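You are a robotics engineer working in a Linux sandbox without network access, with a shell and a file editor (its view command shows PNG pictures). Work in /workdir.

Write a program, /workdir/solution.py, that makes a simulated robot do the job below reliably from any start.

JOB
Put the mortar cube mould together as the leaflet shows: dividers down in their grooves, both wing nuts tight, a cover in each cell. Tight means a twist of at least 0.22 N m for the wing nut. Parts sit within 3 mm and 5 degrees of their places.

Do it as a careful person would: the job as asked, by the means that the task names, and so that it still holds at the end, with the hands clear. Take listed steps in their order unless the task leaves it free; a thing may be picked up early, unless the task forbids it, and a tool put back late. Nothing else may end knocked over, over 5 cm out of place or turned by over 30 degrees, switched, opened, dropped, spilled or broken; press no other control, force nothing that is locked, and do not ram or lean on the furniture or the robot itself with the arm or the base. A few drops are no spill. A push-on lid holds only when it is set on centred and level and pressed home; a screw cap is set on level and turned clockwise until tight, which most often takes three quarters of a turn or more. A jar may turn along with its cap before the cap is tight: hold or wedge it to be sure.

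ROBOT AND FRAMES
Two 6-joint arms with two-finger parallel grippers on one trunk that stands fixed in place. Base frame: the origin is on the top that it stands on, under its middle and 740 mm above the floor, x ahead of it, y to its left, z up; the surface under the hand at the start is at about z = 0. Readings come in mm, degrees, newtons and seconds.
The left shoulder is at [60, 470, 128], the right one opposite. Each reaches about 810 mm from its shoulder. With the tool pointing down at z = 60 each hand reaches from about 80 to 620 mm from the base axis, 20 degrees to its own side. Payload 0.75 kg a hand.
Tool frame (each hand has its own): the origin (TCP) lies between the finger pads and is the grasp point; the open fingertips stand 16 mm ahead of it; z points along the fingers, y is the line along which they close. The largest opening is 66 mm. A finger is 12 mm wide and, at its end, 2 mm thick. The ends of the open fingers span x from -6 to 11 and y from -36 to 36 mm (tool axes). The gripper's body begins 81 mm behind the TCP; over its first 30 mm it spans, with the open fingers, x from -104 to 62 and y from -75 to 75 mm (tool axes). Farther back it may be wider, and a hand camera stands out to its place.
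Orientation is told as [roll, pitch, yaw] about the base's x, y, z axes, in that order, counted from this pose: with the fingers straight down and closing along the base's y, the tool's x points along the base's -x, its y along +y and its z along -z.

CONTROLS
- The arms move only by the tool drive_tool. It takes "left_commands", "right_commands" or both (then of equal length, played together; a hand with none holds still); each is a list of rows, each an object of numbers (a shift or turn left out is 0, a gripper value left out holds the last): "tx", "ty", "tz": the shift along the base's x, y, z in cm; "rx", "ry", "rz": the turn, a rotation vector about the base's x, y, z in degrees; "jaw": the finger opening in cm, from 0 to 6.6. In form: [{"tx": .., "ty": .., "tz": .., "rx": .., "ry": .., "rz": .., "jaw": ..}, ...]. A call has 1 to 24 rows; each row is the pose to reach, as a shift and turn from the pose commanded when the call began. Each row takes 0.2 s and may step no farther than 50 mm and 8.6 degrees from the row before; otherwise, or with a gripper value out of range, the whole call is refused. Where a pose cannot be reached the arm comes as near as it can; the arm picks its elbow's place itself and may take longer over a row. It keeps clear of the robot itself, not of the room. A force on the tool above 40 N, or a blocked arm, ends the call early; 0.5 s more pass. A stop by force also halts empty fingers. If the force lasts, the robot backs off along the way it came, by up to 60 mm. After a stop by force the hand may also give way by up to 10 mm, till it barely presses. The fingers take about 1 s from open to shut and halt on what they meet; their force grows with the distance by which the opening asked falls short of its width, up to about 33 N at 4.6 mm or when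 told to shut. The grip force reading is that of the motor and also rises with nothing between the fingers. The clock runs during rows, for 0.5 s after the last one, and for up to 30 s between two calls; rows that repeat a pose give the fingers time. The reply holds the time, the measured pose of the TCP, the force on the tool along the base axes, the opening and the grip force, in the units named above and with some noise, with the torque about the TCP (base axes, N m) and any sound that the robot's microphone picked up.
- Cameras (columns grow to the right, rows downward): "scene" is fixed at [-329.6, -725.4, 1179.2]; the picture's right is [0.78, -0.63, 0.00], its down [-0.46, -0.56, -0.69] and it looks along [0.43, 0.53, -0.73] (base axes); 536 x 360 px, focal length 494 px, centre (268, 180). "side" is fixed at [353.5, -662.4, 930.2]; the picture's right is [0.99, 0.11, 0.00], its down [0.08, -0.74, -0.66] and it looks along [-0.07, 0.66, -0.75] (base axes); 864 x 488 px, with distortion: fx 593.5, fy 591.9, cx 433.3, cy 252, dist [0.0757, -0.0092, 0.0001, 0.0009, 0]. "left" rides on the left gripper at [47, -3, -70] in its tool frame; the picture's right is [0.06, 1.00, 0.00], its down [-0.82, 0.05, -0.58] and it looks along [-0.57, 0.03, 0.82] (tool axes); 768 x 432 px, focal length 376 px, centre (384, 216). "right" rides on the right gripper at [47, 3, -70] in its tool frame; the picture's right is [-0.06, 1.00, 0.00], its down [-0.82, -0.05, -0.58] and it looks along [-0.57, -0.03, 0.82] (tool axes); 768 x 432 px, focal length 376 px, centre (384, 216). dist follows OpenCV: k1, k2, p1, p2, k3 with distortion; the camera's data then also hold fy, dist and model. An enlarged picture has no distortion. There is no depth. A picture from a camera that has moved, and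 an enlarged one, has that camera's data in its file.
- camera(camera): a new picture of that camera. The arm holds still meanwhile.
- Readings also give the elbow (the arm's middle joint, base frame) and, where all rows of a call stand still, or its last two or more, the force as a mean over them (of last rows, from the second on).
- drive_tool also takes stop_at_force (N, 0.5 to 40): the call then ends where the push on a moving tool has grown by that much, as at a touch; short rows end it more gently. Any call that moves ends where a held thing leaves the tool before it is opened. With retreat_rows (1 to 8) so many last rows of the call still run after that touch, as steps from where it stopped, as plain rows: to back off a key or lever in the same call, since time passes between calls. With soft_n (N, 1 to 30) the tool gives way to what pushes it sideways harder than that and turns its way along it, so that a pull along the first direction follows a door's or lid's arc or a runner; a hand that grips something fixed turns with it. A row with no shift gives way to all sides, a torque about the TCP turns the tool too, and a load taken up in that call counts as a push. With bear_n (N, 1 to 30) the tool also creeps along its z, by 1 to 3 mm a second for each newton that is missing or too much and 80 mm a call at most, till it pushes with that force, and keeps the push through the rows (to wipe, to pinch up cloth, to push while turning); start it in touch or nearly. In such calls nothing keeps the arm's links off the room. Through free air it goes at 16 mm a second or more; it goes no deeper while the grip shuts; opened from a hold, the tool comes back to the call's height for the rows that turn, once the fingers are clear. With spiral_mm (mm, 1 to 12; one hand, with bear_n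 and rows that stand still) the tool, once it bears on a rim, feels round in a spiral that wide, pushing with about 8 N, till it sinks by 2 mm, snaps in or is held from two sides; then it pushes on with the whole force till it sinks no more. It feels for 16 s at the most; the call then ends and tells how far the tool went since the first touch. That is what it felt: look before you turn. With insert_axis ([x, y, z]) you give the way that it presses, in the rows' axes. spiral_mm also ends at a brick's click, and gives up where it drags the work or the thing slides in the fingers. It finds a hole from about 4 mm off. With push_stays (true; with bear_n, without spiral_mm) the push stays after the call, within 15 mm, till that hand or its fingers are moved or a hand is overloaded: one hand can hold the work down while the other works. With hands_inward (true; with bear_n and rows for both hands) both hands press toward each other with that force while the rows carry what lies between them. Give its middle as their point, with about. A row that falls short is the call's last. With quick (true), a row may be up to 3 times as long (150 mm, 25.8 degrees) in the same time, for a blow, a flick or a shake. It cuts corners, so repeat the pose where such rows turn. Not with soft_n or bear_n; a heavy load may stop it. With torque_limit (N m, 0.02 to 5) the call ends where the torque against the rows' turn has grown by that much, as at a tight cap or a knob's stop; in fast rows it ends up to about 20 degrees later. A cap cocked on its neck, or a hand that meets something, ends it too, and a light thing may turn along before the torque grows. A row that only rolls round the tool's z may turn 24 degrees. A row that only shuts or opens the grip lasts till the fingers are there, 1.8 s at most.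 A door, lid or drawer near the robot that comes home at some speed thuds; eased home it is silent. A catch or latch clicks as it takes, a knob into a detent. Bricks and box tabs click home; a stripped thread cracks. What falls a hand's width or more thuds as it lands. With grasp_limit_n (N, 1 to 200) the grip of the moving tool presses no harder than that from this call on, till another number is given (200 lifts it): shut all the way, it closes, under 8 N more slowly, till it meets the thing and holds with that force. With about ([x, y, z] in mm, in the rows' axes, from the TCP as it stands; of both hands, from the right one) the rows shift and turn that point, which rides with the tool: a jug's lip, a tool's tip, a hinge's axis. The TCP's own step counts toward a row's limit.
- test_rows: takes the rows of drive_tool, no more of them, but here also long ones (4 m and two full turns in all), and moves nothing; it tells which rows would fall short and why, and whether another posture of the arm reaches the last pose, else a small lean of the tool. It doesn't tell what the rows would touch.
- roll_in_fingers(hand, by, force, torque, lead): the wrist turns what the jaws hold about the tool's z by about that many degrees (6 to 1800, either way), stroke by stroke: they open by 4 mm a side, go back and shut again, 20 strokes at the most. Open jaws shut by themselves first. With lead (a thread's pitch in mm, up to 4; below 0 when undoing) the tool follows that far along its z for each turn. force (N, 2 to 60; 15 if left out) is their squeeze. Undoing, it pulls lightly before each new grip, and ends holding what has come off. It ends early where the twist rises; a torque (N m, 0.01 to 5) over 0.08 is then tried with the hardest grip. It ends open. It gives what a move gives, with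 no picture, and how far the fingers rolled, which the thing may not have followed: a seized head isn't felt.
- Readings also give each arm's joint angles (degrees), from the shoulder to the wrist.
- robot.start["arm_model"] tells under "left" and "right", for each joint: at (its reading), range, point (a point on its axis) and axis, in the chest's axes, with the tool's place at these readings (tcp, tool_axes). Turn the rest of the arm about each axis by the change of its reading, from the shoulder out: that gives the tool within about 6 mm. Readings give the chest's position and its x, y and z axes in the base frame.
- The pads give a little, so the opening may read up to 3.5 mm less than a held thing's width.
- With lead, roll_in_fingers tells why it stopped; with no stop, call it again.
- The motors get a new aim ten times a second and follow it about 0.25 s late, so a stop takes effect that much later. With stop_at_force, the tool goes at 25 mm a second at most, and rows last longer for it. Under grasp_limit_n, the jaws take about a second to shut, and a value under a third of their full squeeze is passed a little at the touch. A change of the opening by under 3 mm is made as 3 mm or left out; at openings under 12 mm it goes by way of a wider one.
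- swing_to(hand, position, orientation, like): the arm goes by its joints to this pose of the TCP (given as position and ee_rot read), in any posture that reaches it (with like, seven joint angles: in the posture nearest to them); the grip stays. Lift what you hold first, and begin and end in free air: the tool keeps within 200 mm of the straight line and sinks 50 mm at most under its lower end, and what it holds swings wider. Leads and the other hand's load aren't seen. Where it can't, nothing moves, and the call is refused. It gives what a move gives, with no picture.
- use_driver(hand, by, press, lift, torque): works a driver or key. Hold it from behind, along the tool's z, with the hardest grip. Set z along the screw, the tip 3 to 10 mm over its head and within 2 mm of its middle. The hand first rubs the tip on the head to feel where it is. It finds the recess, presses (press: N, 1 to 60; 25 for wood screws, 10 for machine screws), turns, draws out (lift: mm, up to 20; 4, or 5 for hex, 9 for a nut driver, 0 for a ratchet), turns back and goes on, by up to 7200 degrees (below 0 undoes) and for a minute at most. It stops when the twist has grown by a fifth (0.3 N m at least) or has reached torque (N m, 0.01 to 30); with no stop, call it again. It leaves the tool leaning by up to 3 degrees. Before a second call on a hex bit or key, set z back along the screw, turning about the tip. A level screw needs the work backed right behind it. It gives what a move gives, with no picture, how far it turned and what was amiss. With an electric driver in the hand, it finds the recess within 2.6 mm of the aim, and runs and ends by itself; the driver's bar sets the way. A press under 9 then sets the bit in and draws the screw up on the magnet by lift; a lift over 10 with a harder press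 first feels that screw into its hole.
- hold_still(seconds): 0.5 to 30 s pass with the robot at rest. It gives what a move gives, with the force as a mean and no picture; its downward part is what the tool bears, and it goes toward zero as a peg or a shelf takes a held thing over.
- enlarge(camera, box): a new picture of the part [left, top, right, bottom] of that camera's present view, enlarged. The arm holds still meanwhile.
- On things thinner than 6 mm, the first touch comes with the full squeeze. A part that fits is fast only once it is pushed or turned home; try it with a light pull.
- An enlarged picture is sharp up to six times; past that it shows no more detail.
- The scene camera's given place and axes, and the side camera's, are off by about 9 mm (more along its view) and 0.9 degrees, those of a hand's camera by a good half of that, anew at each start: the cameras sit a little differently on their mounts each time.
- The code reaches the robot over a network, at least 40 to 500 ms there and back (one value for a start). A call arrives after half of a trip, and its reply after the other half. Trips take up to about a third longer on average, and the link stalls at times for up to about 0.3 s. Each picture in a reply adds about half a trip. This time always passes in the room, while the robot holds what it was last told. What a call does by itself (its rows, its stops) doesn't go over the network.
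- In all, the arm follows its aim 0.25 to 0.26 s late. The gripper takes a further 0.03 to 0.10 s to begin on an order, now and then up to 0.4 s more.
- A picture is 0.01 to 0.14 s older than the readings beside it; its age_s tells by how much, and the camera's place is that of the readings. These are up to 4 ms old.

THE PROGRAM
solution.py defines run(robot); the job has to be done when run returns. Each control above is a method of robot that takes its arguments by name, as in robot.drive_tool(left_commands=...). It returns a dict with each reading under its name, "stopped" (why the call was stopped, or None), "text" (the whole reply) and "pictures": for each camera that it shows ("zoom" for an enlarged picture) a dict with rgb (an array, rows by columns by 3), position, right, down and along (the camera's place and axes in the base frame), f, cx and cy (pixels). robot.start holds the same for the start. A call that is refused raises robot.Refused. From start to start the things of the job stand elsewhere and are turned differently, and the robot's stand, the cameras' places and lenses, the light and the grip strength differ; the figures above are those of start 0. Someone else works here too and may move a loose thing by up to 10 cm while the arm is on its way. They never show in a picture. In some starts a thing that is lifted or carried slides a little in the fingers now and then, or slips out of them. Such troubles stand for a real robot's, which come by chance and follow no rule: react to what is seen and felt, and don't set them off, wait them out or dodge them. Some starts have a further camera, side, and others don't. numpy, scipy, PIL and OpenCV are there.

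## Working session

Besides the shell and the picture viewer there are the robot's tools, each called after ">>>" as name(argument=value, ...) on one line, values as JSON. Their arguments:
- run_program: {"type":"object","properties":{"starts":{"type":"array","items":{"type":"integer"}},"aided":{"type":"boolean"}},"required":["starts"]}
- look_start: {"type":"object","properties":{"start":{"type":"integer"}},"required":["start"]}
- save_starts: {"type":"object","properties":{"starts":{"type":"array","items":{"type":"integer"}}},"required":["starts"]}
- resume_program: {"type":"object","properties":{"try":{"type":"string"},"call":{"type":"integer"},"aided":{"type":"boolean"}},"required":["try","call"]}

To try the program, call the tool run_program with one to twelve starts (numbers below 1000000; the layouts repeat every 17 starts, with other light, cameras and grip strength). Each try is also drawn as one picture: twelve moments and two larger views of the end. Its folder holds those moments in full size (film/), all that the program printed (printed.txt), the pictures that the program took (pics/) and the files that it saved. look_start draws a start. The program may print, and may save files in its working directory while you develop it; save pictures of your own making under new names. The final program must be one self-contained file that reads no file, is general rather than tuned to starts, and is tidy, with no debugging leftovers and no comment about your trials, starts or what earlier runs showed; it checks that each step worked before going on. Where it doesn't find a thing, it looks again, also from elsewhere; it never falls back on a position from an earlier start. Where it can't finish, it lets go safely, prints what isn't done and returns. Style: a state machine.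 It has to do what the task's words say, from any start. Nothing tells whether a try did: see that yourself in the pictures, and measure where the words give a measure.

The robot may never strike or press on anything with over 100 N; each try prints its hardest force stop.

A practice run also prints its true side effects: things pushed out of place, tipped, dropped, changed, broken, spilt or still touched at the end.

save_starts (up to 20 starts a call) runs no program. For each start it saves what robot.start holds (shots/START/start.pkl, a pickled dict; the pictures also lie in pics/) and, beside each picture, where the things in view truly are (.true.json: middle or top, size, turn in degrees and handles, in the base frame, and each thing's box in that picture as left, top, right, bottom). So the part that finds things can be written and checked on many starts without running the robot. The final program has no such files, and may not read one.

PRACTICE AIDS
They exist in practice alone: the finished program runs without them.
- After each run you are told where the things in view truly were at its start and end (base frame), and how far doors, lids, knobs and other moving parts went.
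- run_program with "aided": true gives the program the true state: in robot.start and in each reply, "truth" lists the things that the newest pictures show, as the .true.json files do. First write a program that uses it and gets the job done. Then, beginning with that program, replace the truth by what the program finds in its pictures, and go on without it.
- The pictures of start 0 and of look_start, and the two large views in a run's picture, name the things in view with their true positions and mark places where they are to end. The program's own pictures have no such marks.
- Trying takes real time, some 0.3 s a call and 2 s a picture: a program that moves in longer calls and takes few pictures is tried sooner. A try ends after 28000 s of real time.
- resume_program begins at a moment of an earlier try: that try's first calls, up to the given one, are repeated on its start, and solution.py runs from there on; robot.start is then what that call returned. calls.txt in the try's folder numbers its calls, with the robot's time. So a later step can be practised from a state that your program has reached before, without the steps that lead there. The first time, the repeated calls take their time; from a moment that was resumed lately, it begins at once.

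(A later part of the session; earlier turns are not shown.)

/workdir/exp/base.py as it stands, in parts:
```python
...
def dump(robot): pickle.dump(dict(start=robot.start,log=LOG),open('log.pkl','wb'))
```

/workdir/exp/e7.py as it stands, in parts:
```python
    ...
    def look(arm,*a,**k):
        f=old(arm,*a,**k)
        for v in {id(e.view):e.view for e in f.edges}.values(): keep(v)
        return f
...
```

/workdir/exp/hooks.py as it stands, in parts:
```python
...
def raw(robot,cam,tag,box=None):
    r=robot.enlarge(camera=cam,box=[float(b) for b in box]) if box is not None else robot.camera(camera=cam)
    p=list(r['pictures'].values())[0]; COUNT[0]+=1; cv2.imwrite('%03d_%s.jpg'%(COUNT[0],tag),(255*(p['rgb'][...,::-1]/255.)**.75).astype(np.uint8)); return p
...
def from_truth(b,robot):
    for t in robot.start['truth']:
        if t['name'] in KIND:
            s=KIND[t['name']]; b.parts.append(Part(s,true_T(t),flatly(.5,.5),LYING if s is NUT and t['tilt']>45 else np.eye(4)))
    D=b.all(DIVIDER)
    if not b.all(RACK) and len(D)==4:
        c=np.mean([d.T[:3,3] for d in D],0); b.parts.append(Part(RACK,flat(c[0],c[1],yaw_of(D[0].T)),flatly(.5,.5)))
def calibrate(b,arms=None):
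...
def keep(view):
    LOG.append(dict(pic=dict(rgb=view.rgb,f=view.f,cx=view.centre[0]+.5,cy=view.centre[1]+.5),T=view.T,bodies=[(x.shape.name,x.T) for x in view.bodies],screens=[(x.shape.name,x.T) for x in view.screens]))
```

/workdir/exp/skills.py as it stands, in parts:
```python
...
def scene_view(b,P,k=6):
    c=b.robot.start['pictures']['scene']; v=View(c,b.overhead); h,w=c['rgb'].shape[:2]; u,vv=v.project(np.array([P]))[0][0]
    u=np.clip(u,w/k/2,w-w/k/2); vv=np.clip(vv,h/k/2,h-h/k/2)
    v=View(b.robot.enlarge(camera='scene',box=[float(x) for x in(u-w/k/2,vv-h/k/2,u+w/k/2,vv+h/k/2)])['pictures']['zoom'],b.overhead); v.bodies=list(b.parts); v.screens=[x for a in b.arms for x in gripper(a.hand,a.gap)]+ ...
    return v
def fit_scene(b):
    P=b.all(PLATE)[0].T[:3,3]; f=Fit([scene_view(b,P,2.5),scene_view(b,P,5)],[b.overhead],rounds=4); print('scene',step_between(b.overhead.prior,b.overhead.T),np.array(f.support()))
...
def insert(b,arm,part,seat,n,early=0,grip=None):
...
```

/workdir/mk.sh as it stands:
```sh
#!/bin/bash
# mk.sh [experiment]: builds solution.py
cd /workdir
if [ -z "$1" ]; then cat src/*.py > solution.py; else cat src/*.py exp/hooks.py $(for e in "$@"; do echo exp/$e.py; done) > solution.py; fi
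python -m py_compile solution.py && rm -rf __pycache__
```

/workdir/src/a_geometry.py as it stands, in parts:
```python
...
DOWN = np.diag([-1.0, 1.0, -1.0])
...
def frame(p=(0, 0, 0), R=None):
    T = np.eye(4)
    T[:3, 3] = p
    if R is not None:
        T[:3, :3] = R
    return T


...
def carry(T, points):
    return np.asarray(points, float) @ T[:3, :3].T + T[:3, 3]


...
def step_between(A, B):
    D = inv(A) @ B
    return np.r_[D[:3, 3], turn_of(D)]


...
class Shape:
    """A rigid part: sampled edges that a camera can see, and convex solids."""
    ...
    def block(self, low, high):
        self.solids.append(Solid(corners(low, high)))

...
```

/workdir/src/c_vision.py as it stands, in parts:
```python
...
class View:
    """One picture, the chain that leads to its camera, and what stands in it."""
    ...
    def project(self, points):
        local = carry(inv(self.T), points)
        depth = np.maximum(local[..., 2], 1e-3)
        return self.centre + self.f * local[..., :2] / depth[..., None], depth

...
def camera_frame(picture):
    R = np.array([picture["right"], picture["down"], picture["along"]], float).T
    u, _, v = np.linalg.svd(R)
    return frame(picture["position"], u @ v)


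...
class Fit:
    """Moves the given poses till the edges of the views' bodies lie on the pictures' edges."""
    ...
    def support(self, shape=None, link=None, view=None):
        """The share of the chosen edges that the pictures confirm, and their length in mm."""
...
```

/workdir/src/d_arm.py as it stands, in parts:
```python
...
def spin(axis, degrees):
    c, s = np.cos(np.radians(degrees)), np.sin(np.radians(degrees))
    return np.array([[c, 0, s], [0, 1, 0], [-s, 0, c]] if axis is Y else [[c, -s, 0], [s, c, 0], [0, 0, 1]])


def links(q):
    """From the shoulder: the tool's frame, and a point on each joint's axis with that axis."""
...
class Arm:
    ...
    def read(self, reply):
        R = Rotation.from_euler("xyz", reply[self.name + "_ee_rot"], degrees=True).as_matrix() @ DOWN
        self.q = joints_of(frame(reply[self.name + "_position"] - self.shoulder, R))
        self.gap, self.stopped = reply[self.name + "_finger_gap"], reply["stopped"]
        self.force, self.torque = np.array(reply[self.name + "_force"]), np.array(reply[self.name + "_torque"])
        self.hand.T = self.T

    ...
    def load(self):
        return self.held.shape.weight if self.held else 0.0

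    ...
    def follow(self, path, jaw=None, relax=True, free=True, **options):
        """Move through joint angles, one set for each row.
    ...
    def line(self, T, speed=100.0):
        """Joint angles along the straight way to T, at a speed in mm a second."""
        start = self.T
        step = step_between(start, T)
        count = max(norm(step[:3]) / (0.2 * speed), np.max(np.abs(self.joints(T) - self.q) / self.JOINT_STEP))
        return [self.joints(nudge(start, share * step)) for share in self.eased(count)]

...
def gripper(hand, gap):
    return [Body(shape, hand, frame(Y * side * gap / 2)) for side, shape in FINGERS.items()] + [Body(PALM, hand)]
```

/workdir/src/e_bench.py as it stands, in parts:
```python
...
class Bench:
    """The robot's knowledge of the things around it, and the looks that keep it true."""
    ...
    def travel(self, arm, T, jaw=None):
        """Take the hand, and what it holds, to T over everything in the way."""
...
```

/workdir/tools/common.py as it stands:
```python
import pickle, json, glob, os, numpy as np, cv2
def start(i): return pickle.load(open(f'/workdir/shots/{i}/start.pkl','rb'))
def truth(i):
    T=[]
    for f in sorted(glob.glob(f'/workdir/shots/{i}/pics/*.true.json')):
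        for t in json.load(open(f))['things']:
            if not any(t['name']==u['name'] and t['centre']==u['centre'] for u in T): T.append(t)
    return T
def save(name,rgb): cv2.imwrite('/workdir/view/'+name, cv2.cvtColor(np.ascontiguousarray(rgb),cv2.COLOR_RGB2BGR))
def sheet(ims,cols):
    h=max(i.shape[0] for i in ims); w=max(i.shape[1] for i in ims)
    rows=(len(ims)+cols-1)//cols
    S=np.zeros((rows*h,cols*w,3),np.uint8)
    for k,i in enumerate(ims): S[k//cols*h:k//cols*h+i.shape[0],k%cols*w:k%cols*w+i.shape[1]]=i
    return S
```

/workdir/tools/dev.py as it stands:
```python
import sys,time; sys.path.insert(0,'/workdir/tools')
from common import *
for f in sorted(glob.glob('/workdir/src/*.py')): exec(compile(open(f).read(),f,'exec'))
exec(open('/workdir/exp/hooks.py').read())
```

>>> run_program(starts=[2,5,14,10])

```text
start 2: the program ran to its end; ended at 2 s after 8 calls; force stops 0; side effects: none; picture: runs/015_start2/film.png
truly, at the start (base frame, mm): mould plate middle [345.0, 42.0, 49.0], turned 88.0 degrees; mould wall middle [493.0, 240.0, 25.0], turned -100.0 degrees; mould wall middle [475.0, -25.0, 25.0], turned 87.0 degrees; divider middle [231.0, 402.0, 31.0], turned -71.0 degrees; divider middle [243.0, 368.0, 31.0], turned -71.0 degrees; divider middle [255.0, 334.0, 31.0], turned -71.0 degrees; divider middle [267.0, 300.0, 31.0], turned -71.0 degrees; filling collar middle [391.0, -209.0, 10.0], turned 169.0 degrees; spacer middle [230.0, 215.0, 10.0], turned 120.0 degrees; spacer middle [186.0, -112.0, 10.0], turned -54.0 degrees; cell cover middle [403.0, 310.0, 20.0], turned 8.0 degrees; cell cover middle [269.0, 485.0, 20.0], turned -111.0 degrees; cell cover middle [448.0, 521.0, 20.0], turned -17.0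 degrees; wing nut middle [242.0, -32.0, 9.0], turned -150.0 degrees; wing nut middle [189.0, 114.0, 9.0], turned 159.0 degrees; pier brick middle [438.0, -359.0, 17.0], turned 93.0 degrees
truly, at the end (base frame, mm): mould plate middle [345.0, 42.0, 49.0], turned 88.0 degrees; mould wall middle [493.0, 240.0, 25.0], turned -100.0 degrees; mould wall middle [475.0, -25.0, 25.0], turned 87.0 degrees; divider middle [231.0, 402.0, 31.0], turned -71.0 degrees; divider middle [243.0, 368.0, 31.0], turned -71.0 degrees; divider middle [255.0, 334.0, 31.0], turned -71.0 degrees; divider middle [267.0, 300.0, 31.0], turned -71.0 degrees; filling collar middle [391.0, -209.0, 10.0], turned 169.0 degrees; spacer middle [230.0, 215.0, 10.0], turned 120.0 degrees; spacer middle [186.0, -112.0, 10.0], turned -54.0 degrees; cell cover middle [403.0, 310.0, 20.0], turned 8.0 degrees; cell cover middle [269.0, 485.0, 20.0], turned -111.0 degrees; cell cover middle [448.0, 521.0, 20.0], turned -17.0 degrees; wing nut middle [242.0, -32.0, 9.0], turned -150.0 degrees; wing nut middle [189.0, 114.0, 9.0], turned 159.0 degrees; pier brick middle [438.0, -359.0, 17.0], turned 93.0 degrees
left -76.9 robot's body; left -76.9 robot's body; left 65.4 robot's body; left 65.4 robot's body; right -65.7 robot's body; right -65.6 robot's body; right 76.7 robot's body; right 76.7 robot's body;

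start 5: the program ran to its end; ended at 2 s after 8 calls; force stops 0; side effects: none; picture: runs/015_start5/film.png
truly, at the start (base frame, mm): mould plate middle [350.0, 113.0, 49.0], turned -88.0 degrees; mould wall middle [476.0, 132.0, 25.0], turned 74.0 degrees; mould wall middle [189.0, 149.0, 25.0], turned 98.0 degrees; divider middle [269.0, 404.0, 31.0], turned -94.0 degrees; divider middle [266.0, 368.0, 31.0], turned -94.0 degrees; divider middle [264.0, 332.0, 31.0], turned -94.0 degrees; divider middle [261.0, 297.0, 31.0], turned -94.0 degrees; filling collar middle [377.0, -190.0, 10.0], turned 0.0 degrees; spacer middle [65.0, 225.0, 10.0], turned 165.0 degrees; spacer middle [256.0, -289.0, 10.0], turned -63.0 degrees; cell cover middle [365.0, 359.0, 20.0], turned 50.0 degrees; cell cover middle [333.0, 531.0, 20.0], turned 25.0 degrees; cell cover middle [492.0, 368.0, 20.0], turned 143.0 degrees; wing nut middle [111.0, 33.0, 9.0], turned -1.0 degrees; wing nut middle [180.0, -32.0, 9.0], turned -66.0 degrees; pier brick middle [438.0, -359.0, 17.0], turned 93.0 degrees
truly, at the end (base frame, mm): mould plate middle [350.0, 113.0, 49.0], turned -88.0 degrees; mould wall middle [476.0, 132.0, 25.0], turned 74.0 degrees; mould wall middle [189.0, 149.0, 25.0], turned 98.0 degrees; divider middle [269.0, 404.0, 31.0], turned -94.0 degrees; divider middle [266.0, 368.0, 31.0], turned -94.0 degrees; divider middle [264.0, 332.0, 31.0], turned -94.0 degrees; divider middle [261.0, 297.0, 31.0], turned -94.0 degrees; filling collar middle [377.0, -190.0, 10.0], turned 0.0 degrees; spacer middle [65.0, 225.0, 10.0], turned 165.0 degrees; spacer middle [256.0, -289.0, 10.0], turned -63.0 degrees; cell cover middle [365.0, 359.0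, 20.0], turned 50.0 degrees; cell cover middle [333.0, 531.0, 20.0], turned 25.0 degrees; cell cover middle [492.0, 368.0, 20.0], turned 143.0 degrees; wing nut middle [111.0, 33.0, 9.0], turned -1.0 degrees; wing nut middle [180.0, -32.0, 9.0], turned -66.0 degrees; pier brick middle [438.0, -359.0, 17.0], turned 93.0 degrees
left -76.7 robot's body; left -76.7 robot's body; left 65.4 robot's body; left 65.5 robot's body; right -65.7 robot's body; right -65.6 robot's body; right 76.7 robot's body; right 76.7 robot's body;

start 14: the program ran to its end; ended at 3 s after 8 calls; force stops 0; side effects: none; picture: runs/015_start14/film.png
truly, at the start (base frame, mm): mould plate middle [213.0, 44.0, 49.0], turned 1.0 degrees; mould wall middle [447.0, 239.0, 25.0], turned -95.0 degrees; mould wall middle [468.0, -4.0, 25.0], turned -90.0 degrees; divider middle [344.0, 286.0, 31.0], turned -112.0 degrees; divider middle [331.0, 252.0, 31.0], turned -112.0 degrees; divider middle [317.0, 219.0, 31.0], turned -112.0 degrees; divider middle [304.0, 186.0, 31.0], turned -112.0 degrees; filling collar middle [289.0, -236.0, 10.0], turned 11.0 degrees; spacer middle [144.0, 202.0, 10.0], turned 150.0 degrees; spacer middle [397.0, -35.0, 10.0], turned 90.0 degrees; cell cover middle [243.0, 447.0, 20.0], turned -150.0 degrees; cell cover middle [416.0, 573.0, 20.0], turned -38.0 degrees; cell cover middle [419.0, 414.0, 20.0], turned -128.0 degrees; wing nut middle [225.0, -53.0, 9.0], turned -2.0 degrees; wing nut middle [493.0, 221.0, 9.0], turned -94.0 degrees; pier brick middle [438.0, -359.0, 17.0], turned 93.0 degrees
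truly, at the end (base frame, mm): mould plate middle [213.0, 44.0, 49.0], turned 1.0 degrees; mould wall middle [447.0, 239.0, 25.0], turned -95.0 degrees; mould wall middle [468.0, -4.0, 25.0], turned -90.0 degrees; divider middle [344.0, 286.0, 31.0], turned -112.0 degrees; divider middle [331.0, 252.0, 31.0], turned -112.0 degrees; divider middle [317.0, 219.0, 31.0], turned -112.0 degrees; divider middle [304.0, 186.0, 31.0], turned -112.0 degrees; filling collar middle [289.0, -236.0, 10.0], turned 11.0 degrees; spacer middle [144.0, 202.0, 10.0], turned 150.0 degrees; spacer middle [397.0, -35.0, 10.0], turned 90.0 degrees; cell cover middle [243.0, 447.0, 20.0], turned -150.0 degrees; cell cover middle [416.0, 573.0, 20.0], turned -38.0 degrees; cell cover middle [419.0, 414.0, 20.0], turned -128.0 degrees; wing nut middle [225.0, -53.0, 9.0], turned -2.0 degrees; wing nut middle [493.0, 221.0, 9.0], turned -94.0 degrees; pier brick middle [438.0, -359.0, 17.0], turned 93.0 degrees
left -77.1 robot's body; left -77.0 robot's body; left 65.2 robot's body; left 65.4 robot's body; right -65.5 robot's body; right -65.7 robot's body; right 77.1 robot's body; right 76.6 robot's body;

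start 10: the program ran to its end; ended at 1 s after 8 calls; force stops 0; side effects: none; picture: runs/015_start10/film.png
truly, at the start (base frame, mm): mould plate middle [212.0, 165.0, 49.0], turned 173.0 degrees; mould wall middle [449.0, 276.0, 25.0], turned -82.0 degrees; mould wall middle [480.0, -36.0, 25.0], turned 71.0 degrees; divider middle [310.0, 391.0, 31.0], turned -101.0 degrees; divider middle [303.0, 356.0, 31.0], turned -101.0 degrees; divider middle [296.0, 320.0, 31.0], turned -101.0 degrees; divider middle [289.0, 285.0, 31.0], turned -101.0 degrees; filling collar middle [230.0, 10.0, 10.0], turned -167.0 degrees; spacer middle [411.0, 126.0, 10.0], turned 7.0 degrees; spacer middle [362.0, -243.0, 10.0], turned 44.0 degrees; cell cover middle [408.0, 485.0, 20.0], turned 113.0 degrees; cell cover middle [283.0, 468.0, 20.0], turned 78.0 degrees; cell cover middle [508.0, 465.0, 20.0], turned 144.0 degrees; wing nut middle [217.0, -146.0, 9.0], turned 84.0 degrees; wing nut middle [298.0, -265.0, 9.0], turned 147.0 degrees; pier brick middle [438.0, -359.0, 17.0], turned 93.0 degrees
truly, at the end (base frame, mm): mould plate middle [212.0, 165.0, 49.0], turned 173.0 degrees; mould wall middle [449.0, 276.0, 25.0], turned -82.0 degrees; mould wall middle [480.0, -36.0, 25.0], turned 71.0 degrees; divider middle [310.0, 391.0, 31.0], turned -101.0 degrees; divider middle [303.0, 356.0, 31.0], turned -101.0 degrees; divider middle [296.0, 320.0, 31.0], turned -101.0 degrees; divider middle [289.0, 285.0, 31.0], turned -101.0 degrees; filling collar middle [230.0, 10.0, 10.0], turned -167.0 degrees; spacer middle [411.0, 126.0, 10.0], turned 7.0 degrees; spacer middle [362.0, -243.0, 10.0], turned 44.0 degrees; cell cover middle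 [408.0, 485.0, 20.0], turned 113.0 degrees; cell cover middle [283.0, 468.0, 20.0], turned 78.0 degrees; cell cover middle [508.0, 465.0, 20.0], turned 144.0 degrees; wing nut middle [217.0, -146.0, 9.0], turned 84.0 degrees; wing nut middle [298.0, -265.0, 9.0], turned 147.0 degrees; pier brick middle [438.0, -359.0, 17.0], turned 93.0 degrees
left -76.7 robot's body; left -76.9 robot's body; left 65.2 robot's body; left 65.3 robot's body; right -65.5 robot's body; right -65.6 robot's body; right 76.7 robot's body; right 76.6 robot's body;
```

```bash
cd /workdir
cat > /tmp/t.py <<'E'
import sys,re; sys.path.insert(0,'/workdir/tools')
from dev import *
from scipy.optimize import least_squares
Q,OK=pickle.load(open('/tmp/B.pkl','rb')); Q=Q[(Q[:,0]>-73)&(Q[:,0]<62)&(Q[:,1]<25)]
Ts=np.array([links(q)[0] for q in Q]); To=np.array([links(q)[0] for q in OK if -76<q[0]<64])
def gap(x,Ts):
    (hx0,hx1,hy,hz0,hz1,R,H,cx,fr)=x
    P=np.array([(a,b,c) for a in np.linspace(hx0,hx1,5) for b in np.linspace(-hy,hy,5) for c in (hz0,hz1)]+[(0,s*fr,z) for s in(-1,0,1) for z in (16,-20,-50)])
    W=np.einsum('nij,pj->npi',Ts[:,:3,:3],P)+Ts[:,None,:3,3]; r=np.hypot(W[...,0]-cx,W[...,1])-R; h=W[...,2]-H
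    return (np.hypot(np.maximum(r,0),np.maximum(h,0))+np.minimum(np.maximum(r,h),0)).min(1)
for x0 in ([-104,62,75,-81,-125,90,30,0,36],[-60,62,75,-81,-125,110,0,0,36]):
  f=least_squares(lambda x:np.r_[gap(x[:-1],Ts)-x[-1],(x[:-1]-x0)*.1],x0+[20],loss='soft_l1',f_scale=5); g=gap(f.x[:-1],Ts); print(f.x,np.percentile(g,[1,10,25,50,75,90,99,100]))
g=gap(f.x[:-1],Ts); go=gap(f.x[:-1],To)
for i in np.argsort(-g)[:12]: print(Q[i],Ts[i,:3,3],g[i])
E
python /tmp/t.py | cut -c1-170 | head -70; python - <<'E'
import sys; sys.path.insert(0,'/workdir/tools')
from common import *
ims=[cv2.resize(start(i)['pictures']['side']['rgb'],None,fx=1.1,fy=1.1) for i in range(34) if 'side' in start(i)['pictures']][:4]
save('a.png',sheet([(255*(i/255.)**.7).astype(np.uint8) for i in ims],2))
E
```

```text
[ -35.07   32.94   64.53  -29.3  -132.91  151.66   36.86    9.75   -0.    -53.86] [-73.05 -66.34 -60.25 -54.02 -47.82 -37.95  70.68 192.47]
[ -72.75   25.56   55.57  -60.61 -118.28  160.07    7.02   -5.55   37.15  -34.3 ] [-61.61 -46.28 -39.27 -34.35 -29.06 -23.61  97.79 165.14]
[-69.05  24.22 117.59 -87.43  51.27 -97.77] [  10.   -461.6   -89.11] 165.1384870763375
[ 61.41 -55.28 111.86  -3.21 113.76 118.64] [ 43.    57.51 188.42] 159.32616782100996
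[ -68.87   18.74  120.38  -73.69   45.66 -110.35] [  20.   -432.07  -93.6 ] 146.0155467025169
[ 60.95 -69.74 137.45  -7.36  59.97 -70.03] [104.   141.59 152.79] 107.52586068397345
[ -72.91  -60.6   128.11    1.39  104.36 -119.85] [ 26.   -68.64 116.26] 88.43160597284731
[-38.68 -69.2  141.78   0.   107.42 -33.1 ] [ 21.   -16.81  52.31] 29.283721873844108
[-21.39 -67.35 143.72   0.   103.63 125.17] [ 35.   -13.71  41.45] 18.429065738983788
[ -19.75  -65.92  156.44  -48.52   93.29 -102.58] [ -15.   -153.36   42.09] 11.046464548725746
[  -0.2   -54.48  146.65   23.8    99.41 -134.47] [51.   79.33 32.51] 5.6163241878651515
[  42.67  -40.37  154.05  -32.61  116.62 -118.13] [ 53.   -82.01  44.87] -2.0458782575733547
[ -4.67 -61.12 146.83   0.    94.28 -89.47] [65.   -5.31 19.74] -3.279968495370225
[-34.31 -18.44 155.97  -2.03  39.39   8.28] [ 142.   -102.35 -117.21] -10.365084220191733
```

View /workdir/view/a.png

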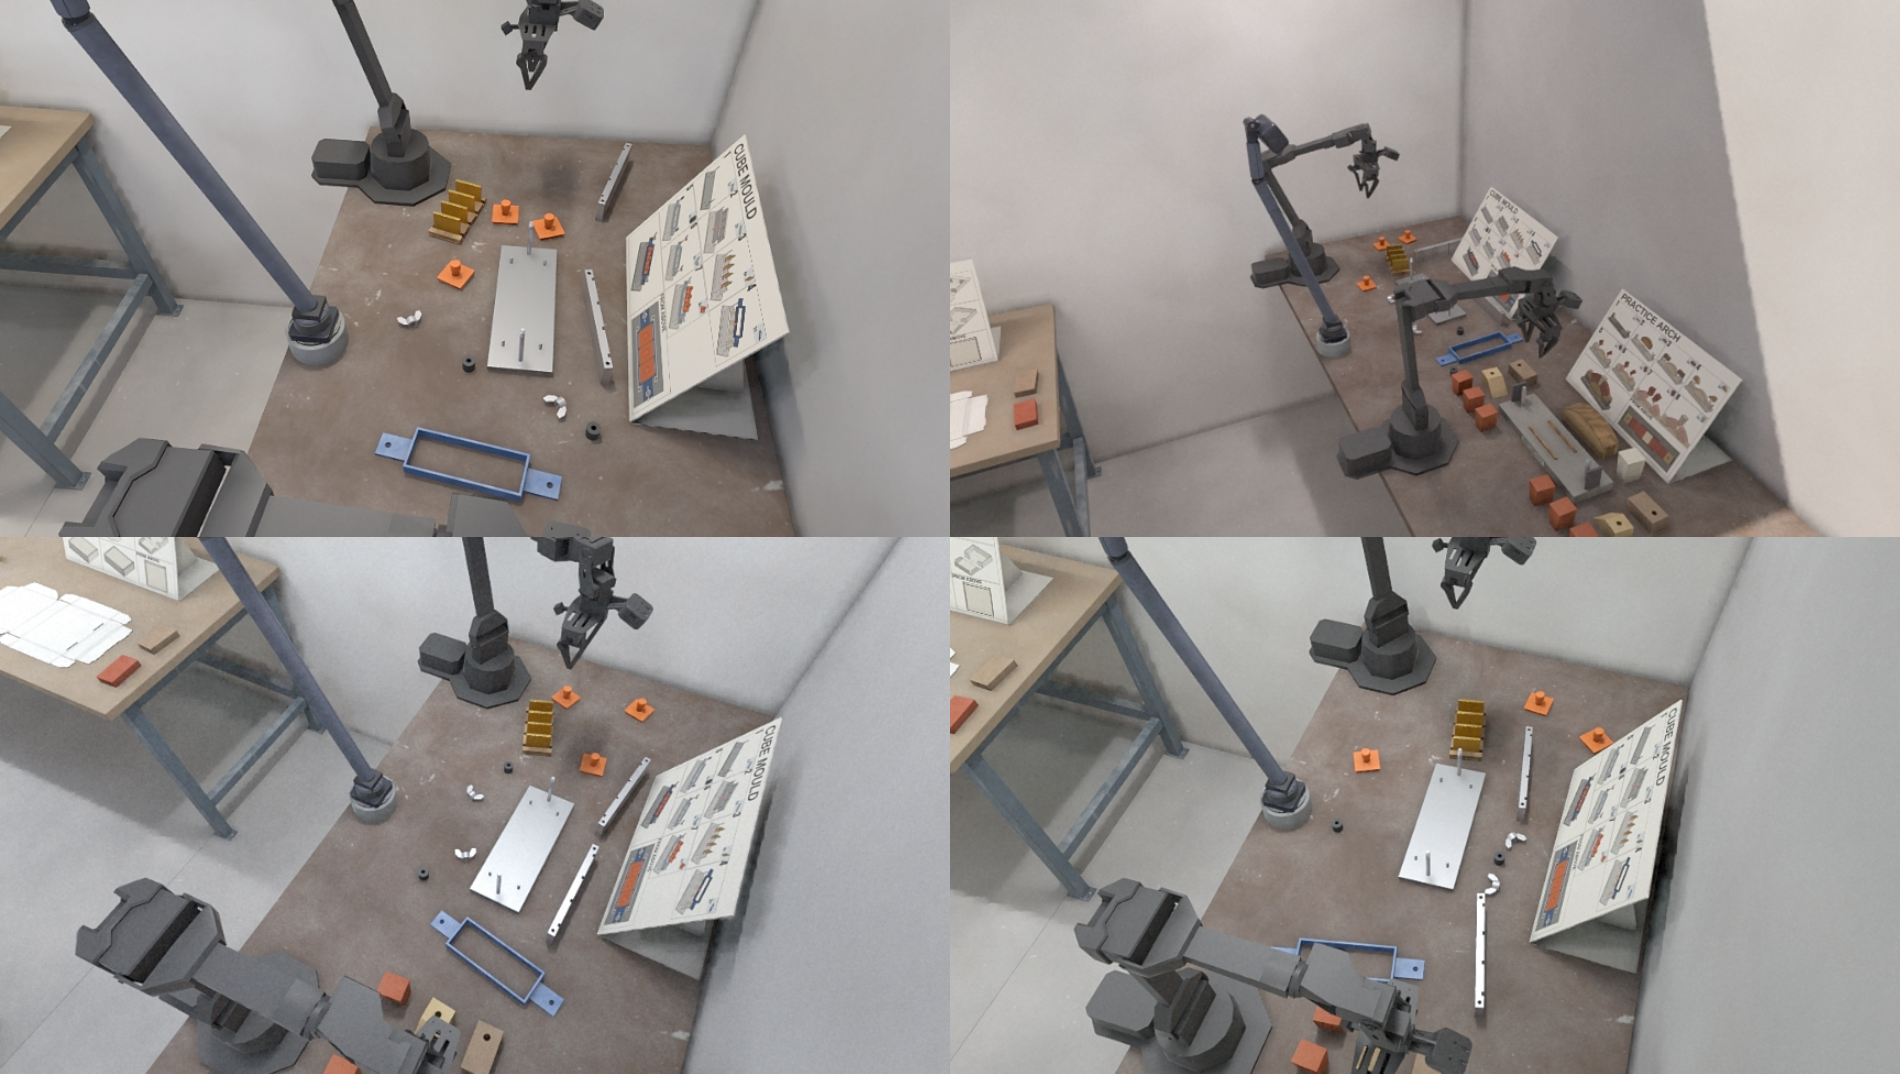

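```bash
cd /workdir; cat > /tmp/t.py <<'E'
import sys,re; sys.path.insert(0,'/workdir/tools')
from dev import *
class Rb: pass
ims=[]
for i in (0,1,3,5,8,14):
    r=Rb(); r.start=start(i); r.start['truth']=truth(i); b=Bench(r); from_truth(b,r)
    v=View(r.start['pictures']['scene'],b.overhead); v.bodies=b.parts
    f=Fit([v],[b.overhead],rounds=4,spacing=2); print(i,step_between(b.overhead.prior,b.overhead.T),f.support())
    xs,ys=np.meshgrid(np.arange(-100,860,1.5),np.arange(760,-560,-1.5)); P=np.stack([xs,ys,0*xs],-1)
    im=(255*(v.read(v.project(P)[0])/255)**.7).astype(np.uint8)
    for x in range(0,860,100): cv2.line(im,(int((x+100)/1.5),0),(int((x+100)/1.5),2000),(0,255,255),1)
    for y in range(-500,760,100): cv2.line(im,(0,int((760-y)/1.5)),(2000,int((760-y)/1.5)),(0,255,255) if y else (255,0,0),1)
    ims.append(im)
save('a.png',sheet(ims,3))
E
python /tmp/t.py
```

```text
0 [ -3.89 -15.01   8.69  -0.07   0.74  -0.01] (0.7196883062970286, 25625.319053239455)
1 [-7.09  6.04 -4.58 -0.51 -0.15  0.47] (0.5918158534254954, 25098.166783857556)
3 [  9.05 -11.11   2.13   0.07   0.18  -0.31] (0.7270633971529783, 24816.861607075014)
5 [-4.91 -3.26 12.08 -0.58 -1.22  0.15] (0.7683678041926968, 23632.1519040974)
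8 [  6.73  -3.95 -19.31   0.09   0.54   0.11] (0.7040084723813345, 26905.250867402756)
14 [-8.95 -3.88 15.6  -0.12  0.25  0.75] (0.7555561018640283, 26481.81461502315)
```

View /workdir/view/a.png

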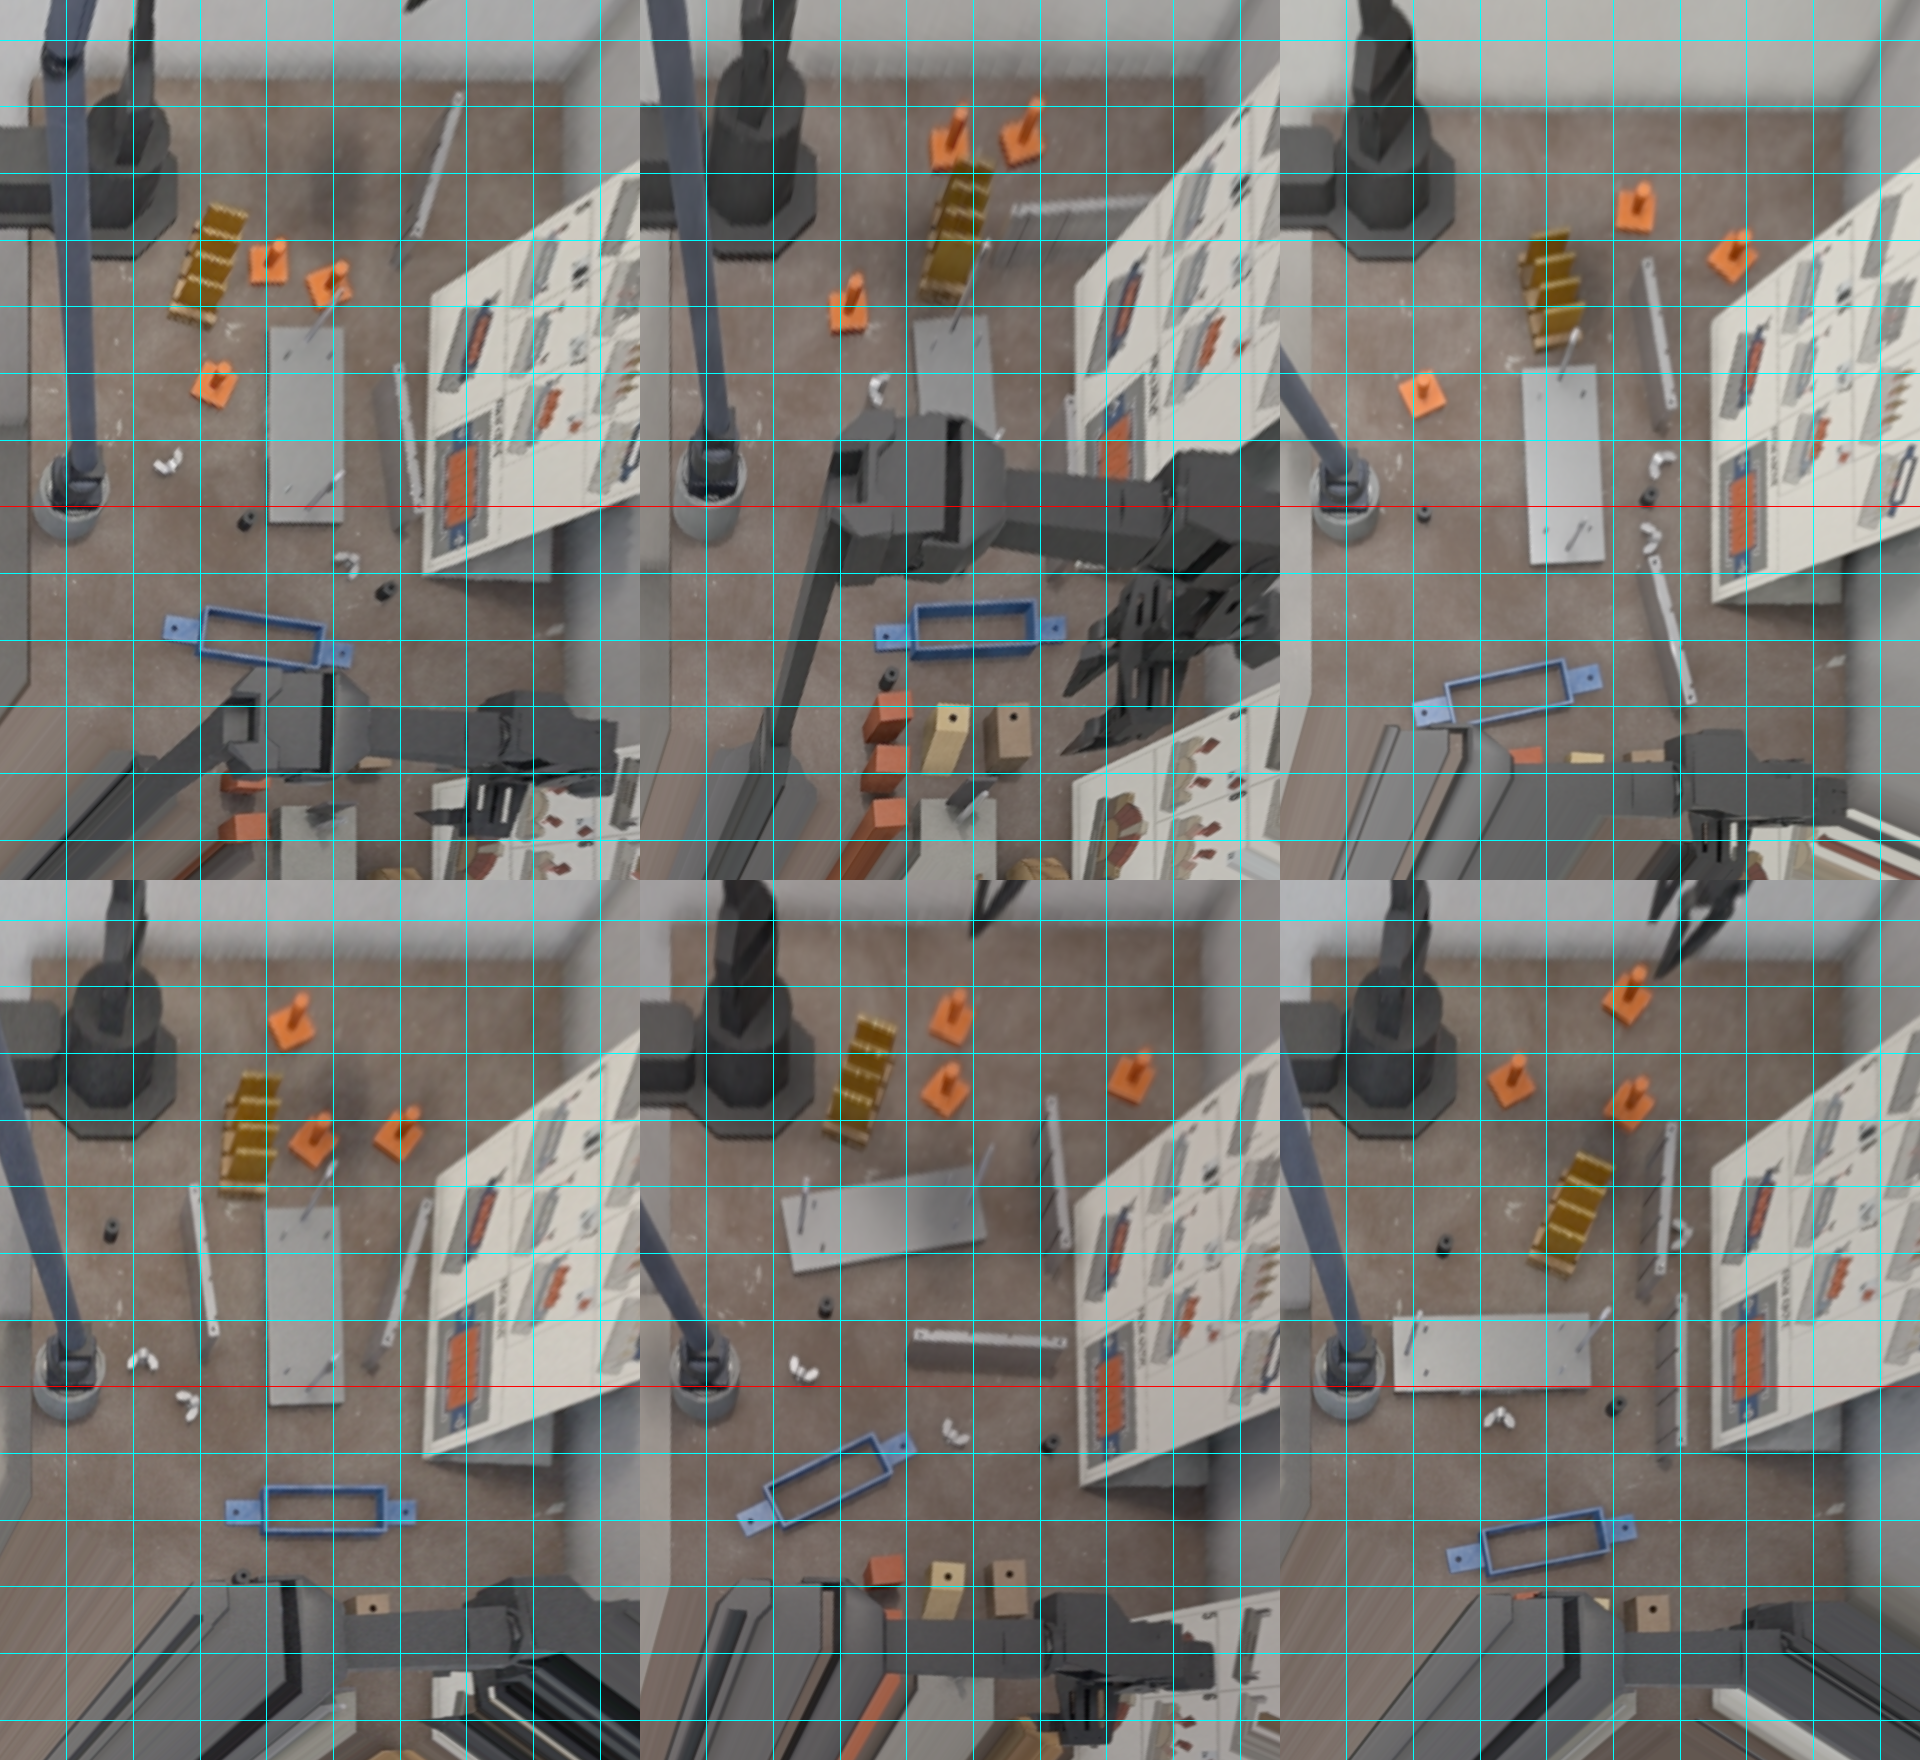

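```bash
cd /workdir; cat > /tmp/t.py <<'E'
import sys,re; sys.path.insert(0,'/workdir/tools')
from dev import *
for i in range(34):
    s=start(i); c=s['pictures']['scene']; v=View(c,camera_frame(c))
    print(i,np.round(c['position']),np.round(c['along'],2),round(c['f']),c['rgb'].shape[:2],'dist' in c,'side' in s['pictures'],np.round(v.project(np.array([[60,-300,0],[560,-300,0],[60,600,0],[660,600,0.]]))[0]).ravel().astype(int),np.round(s['left_position']),np.round(s['right_position']))
E
python /tmp/t.py | sed 's/\. / /g'
```

```text
0 [-330 -725 1179.] [ 0.43  0.53 -0.73] 494 (360, 536) False True [281 334 409 234 115 147 250  83] [332 461 274.] [ 396 -470  205.]
1 [-142 -991  901.] [ 0.36  0.74 -0.56] 494 (360, 536) False True [212 335 394 264 122 148 272 114] [254 368 315.] [ 396 -470  204.]
2 [-162 -408 1003.] [ 0.41  0.43 -0.81] 494 (360, 536) False True [313 393 462 236  71 135 238  38] [312 352 273.] [ 396 -470  205.]
3 [  47 -527  925.] [ 0.22  0.51 -0.83] 419 (360, 536) False True [231 340 428 253 133  72 301  26] [272 319 371.] [ 396 -470  205.]
4 [ -48 -634  871.] [ 0.35  0.63 -0.69] 450 (360, 536) False True [232 387 430 278 108 131 273  82] [345 440 325.] [ 396 -470  204.]
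5 [ -95 -557  882.] [ 0.4   0.55 -0.73] 458 (360, 536) False True [253 383 431 250  76 127 245  60] [335 399 296.] [ 396 -470  205.]
6 [-138 -439  924.] [ 0.42  0.52 -0.75] 438 (360, 536) False True [302 408 456 265  99 153 257  78] [324 483 345.] [ 396 -470  205.]
7 [ -94 -503  932.] [ 0.33  0.55 -0.77] 415 (360, 536) False True [280 370 447 261 133 123 286  67] [353 430 319.] [ 396 -470  205.]
8 [  38 -556  924.] [ 0.24  0.57 -0.79] 375 (360, 536) False True [234 341 411 264 151 106 298  68] [288 304 318.] [ 396 -470  204.]
9 [-185 -482  929.] [ 0.43  0.52 -0.73] 490 (360, 536) False True [308 409 472 259  86 145 256  65] [315 482 298.] [ 396 -470  204.]
10 [-366 -924  907.] [ 0.5   0.68 -0.54] 494 (360, 536) False True [254 336 401 249 106 169 247 124] [346 387 326.] [ 396 -470  205.]
11 [ -54 -545 1007.] [ 0.27  0.55 -0.79] 435 (360, 536) False True [265 363 444 272 148 110 304  61] [343 388 249.] [ 396 -470  205.]
12 [-199 -539  879.] [ 0.48  0.56 -0.67] 415 (360, 536) False True [288 382 429 254 102 165 246 102] [366 416 307.] [ 396 -470  205.]
13 [ -347 -1088  1317.] [ 0.4   0.63 -0.67] 494 (360, 536) False True [243 305 367 240 137 152 258 110] [292 392 305.] [ 396 -469  205.]
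14 [-103 -549  924.] [ 0.34  0.55 -0.76] 481 (360, 536) False True [272 377 463 255 107 105 282  42] [321 350 250.] [ 396 -470  204.]
15 [ -55 -477  938.] [ 0.33  0.51 -0.8 ] 477 (360, 536) False True [267 396 459 262  90 107 270  35] [275 316 318.] [ 396 -470  204.]
16 [-118 -756 1248.] [ 0.3   0.56 -0.78] 494 (360, 536) False True [245 338 401 258 134 121 280  71] [321 447 326.] [ 396 -470  204.]
17 [ -90 -549  961.] [ 0.29  0.57 -0.77] 493 (360, 536) False True [279 390 484 282 136 104 314  48] [335 431 311.] [ 396 -470  205.]
18 [ -91 -586  833.] [ 0.45  0.57 -0.68] 464 (360, 536) False True [234 405 419 260  51 146 226  78] [318 434 274.] [ 396 -470  204.]
19 [-324 -609  718.] [ 0.5   0.67 -0.54] 494 (360, 536) False True [344 395 515 266 120 163 286 109] [342 367 322.] [ 396 -470  205.]
20 [ -40 -450  938.] [ 0.29  0.44 -0.85] 419 (360, 536) False True [269 341 439 225 110  83 273  15] [277 362 295.] [ 395 -470  205.]
21 [-250 -624 1254.] [ 0.44  0.42 -0.79] 494 (360, 536) False True [260 340 376 221  66 155 201  69] [338 495 296.] [ 396 -470  204.]
22 [-101 -388  998.] [ 0.31  0.43 -0.85] 407 (360, 536) False True [302 346 448 229 129 106 278  34] [270 320 342.] [ 396 -470  205.]
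23 [  12 -485  968.] [ 0.28  0.54 -0.79] 435 (360, 536) False True [247 397 440 291 125 117 292  63] [392 422 287.] [ 396 -470  205.]
24 [ -82 -501  940.] [ 0.32  0.54 -0.78] 427 (360, 536) False True [277 370 451 260 131 114 289  57] [342 408 296.] [ 396 -470  204.]
25 [ -97 -462  933.] [ 0.32  0.54 -0.78] 424 (360, 536) False True [293 382 468 269 141 119 299  62] [302 467 278.] [ 396 -470  204.]
26 [-463 -838  938.] [ 0.58  0.59 -0.56] 494 (360, 536) False True [264 330 387 232  78 176 215 119] [302 417 298.] [ 396 -470  204.]
27 [ -60 -572  920.] [ 0.36  0.56 -0.74] 474 (360, 536) False True [244 392 437 267  88 121 262  58] [355 459 295.] [ 396 -469  205.]
28 [-286 -637  780.] [ 0.55  0.58 -0.6 ] 463 (360, 536) False True [280 362 427 234  68 161 225  98] [281 310 350.] [ 396 -470  205.]
29 [-238 -950  985.] [ 0.36  0.71 -0.61] 494 (360, 536) False True [256 326 422 256 149 140 293 104] [321 467 356.] [ 396 -470  205.]
30 [ -78 -409  941.] [ 0.37  0.43 -0.82] 400 (360, 536) False True [283 363 424 229  92 129 241  50] [313 439 276.] [ 396 -469  205.]
31 [-312 -564  760.] [ 0.53  0.6  -0.6 ] 471 (360, 536) False True [327 378 476 242  95 158 254  95] [318 405 352.] [ 396 -470  204.]
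32 [-255 -974  838.] [ 0.45  0.73 -0.52] 494 (360, 536) False True [229 335 399 257 109 162 258 124] [281 310 313.] [ 396 -470  205.]
33 [-200 -652 1283.] [ 0.36  0.48 -0.8 ] 494 (360, 536) False True [267 339 402 239 113 133 253  64] [255 372 349.] [ 396 -470  205.]
```

```bash
cd /workdir
cat > exp/e9.py <<'E'
def run(robot):
    b=Bench(robot); from_truth(b,robot); L=b.arms[0]; L.LOW=L.LOW.copy(); L.LOW[0]=-76; R=b.arms[1]
    R.follow(np.linspace(R.q,[-45,25,75,0,80,0],16)[1:]); raw(robot,'scene','park'); raw(robot,'side','park'); raw(robot,'right','park')
    calibrate(b,[L]); exec(open('/workdir/exp/skills.py').read(),globals()); fit_scene(b)
    for k,(roll,tilt,jaw) in enumerate(((0,0,66),(90,0,66),(-90,0,20),(150,0,0),(60,45,66),(-30,45,30),(-120,45,66))):
        T=frame((300,50,170),spin(Z,-50)@spin(Y,-tilt)@spin(Z,roll)@DOWN); b.travel(L,T,jaw); b.look(L)
        for kk,zz in ((3,-90),(5,-40)):
            v=scene_view(b,carry(L.T,(0,0,zz)),kk); keep(v); LOG[-1].update(hand=L.T,gap=L.gap)
    pickle.dump(LOG,open('log.pkl','wb'))
E
./mk.sh e9
```

```text
(no output)
```

>>> run_program(starts=[5], aided=true)

```text
start 5: the program ran to its end; ended at 113 s after 60 calls; force stops 0; side effects: none; picture: runs/016_start5/film.png
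truly, at the start (base frame, mm): mould plate middle [350.0, 113.0, 49.0], turned -88.0 degrees; mould wall middle [476.0, 132.0, 25.0], turned 74.0 degrees; mould wall middle [189.0, 149.0, 25.0], turned 98.0 degrees; divider middle [269.0, 404.0, 31.0], turned -94.0 degrees; divider middle [266.0, 368.0, 31.0], turned -94.0 degrees; divider middle [264.0, 332.0, 31.0], turned -94.0 degrees; divider middle [261.0, 297.0, 31.0], turned -94.0 degrees; filling collar middle [377.0, -190.0, 10.0], turned 0.0 degrees; spacer middle [65.0, 225.0, 10.0], turned 165.0 degrees; spacer middle [256.0, -289.0, 10.0], turned -63.0 degrees; cell cover middle [365.0, 359.0, 20.0], turned 50.0 degrees; cell cover middle [333.0, 531.0, 20.0], turned 25.0 degrees; cell cover middle [492.0, 368.0, 20.0], turned 143.0 degrees; wing nut middle [111.0, 33.0, 9.0], turned -1.0 degrees; wing nut middle [180.0, -32.0, 9.0], turned -66.0 degrees; pier brick middle [438.0, -359.0, 17.0], turned 93.0 degrees
truly, at the end (base frame, mm): mould plate middle [350.0, 113.0, 49.0], turned -88.0 degrees; mould wall middle [476.0, 132.0, 25.0], turned 74.0 degrees; mould wall middle [189.0, 149.0, 25.0], turned 98.0 degrees; divider middle [269.0, 404.0, 31.0], turned -94.0 degrees; divider middle [266.0, 368.0, 31.0], turned -94.0 degrees; divider middle [264.0, 332.0, 31.0], turned -94.0 degrees; divider middle [261.0, 297.0, 31.0], turned -94.0 degrees; filling collar middle [377.0, -190.0, 10.0], turned 0.0 degrees; spacer middle [65.0, 225.0, 10.0], turned 165.0 degrees; spacer middle [256.0, -289.0, 10.0], turned -63.0 degrees; cell cover middle [365.0, 359.0, 20.0], turned 50.0 degrees; cell cover middle [333.0, 531.0, 20.0], turned 25.0 degrees; cell cover middle [492.0, 368.0, 20.0],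 turned 143.0 degrees; wing nut middle [111.0, 33.0, 9.0], turned -1.0 degrees; wing nut middle [180.0, -32.0, 9.0], turned -66.0 degrees; keystone middle [474.0, -780.0, 36.0], turned -95.0 degrees
left mount [-0.98  0.35 -5.02  0.53  0.55 -0.06] [0.24 0.24 0.14 0.16 0.14 0.07] [  0.98 544.35]
left miss [-1.44  0.1   0.74  0.    0.1  -0.03] fix [-2.37  6.72 -0.1  -3.02  0.75 -0.87] [   0.79 3873.68] 0.7s
left miss [-0.02 -1.55  0.83 -0.24 -0.08 -0.01] fix [-2.43 -1.59 -1.85  0.2   0.1  -0.05] [   0.78 5171.86] 0.9s
left miss [ 0.76  1.87  0.43  0.26  0.12 -0.03] fix [-0.36  0.99 -0.43 -0.02 -0.13  0.08] [   0.86 3659.96] 0.7s
left miss [ 1.72 -1.9  -0.69 -0.01  0.02 -0.11] fix [-0.14 -0.39  0.01 -0.11  0.09 -0.27] [   0.89 3425.68] 0.7s
left miss [ 0.29  0.1   0.23 -0.05 -0.07  0.28] fix [ 0.17 -0.54  0.14  0.14 -0.17  0.17] [   0.77 3363.09] 0.7s
left miss [ 1.78 -2.09 -0.18  0.57  0.25 -0.23] fix [-0.14 -0.15  0.21 -0.02  0.02 -0.03] [   0.83 4035.28] 0.7s
left miss [-1.31  0.95 -0.22 -0.32 -0.4   0.05] fix [ 0.65  0.07  0.27  0.07 -0.3   0.14] [   0.72 4001.19] 0.8s
scene [-2.68  0.34 11.68 -0.38 -1.33  0.06] [   0.82 8431.4 ]
```

```bash
cd /workdir; cat > /tmp/t.py <<'E'
import sys,re; sys.path.insert(0,'/workdir/tools')
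from dev import *
L=pickle.load(open('/workdir/runs/016_start5/log.pkl','rb'))
def wire(im,v,T,solid,c):
    P=v.project(carry(T,solid.points))[0]; cv2.polylines(im,[cv2.convexHull((P*16).astype(np.int32))],True,c,1,cv2.LINE_AA,4)
s=Shape('p','dark')
s.block((-32,-75,-125),(25,75,-81)); s.block((-104,-24,-140),(-25,24,-81)); s.block((25,-22,-105),(64,22,-62)); s.block((-32,-45,-235),(32,45,-125))
ims=[]
for d in L[::2]:
    v=View(d['pic'],d['T']); im=(255*(v.rgb/255.)**.55).astype(np.uint8)
    for so in s.solids: wire(im,v,d['hand'],so,(0,255,0))
    for b in gripper(d['hand'],d['gap'])[:2]:
        for so in b.shape.solids: wire(im,v,b.T,so,(255,0,0))
    ims.append(cv2.resize(im,(640,430)))
for n in ('001','002'): ims.append(cv2.resize(cv2.imread('/workdir/runs/016_start5/%s_park.jpg'%n)[...,::-1],(640,430)))
save('a.png',sheet(ims,3))
E
python /tmp/t.py
```

```text
(no output)
```

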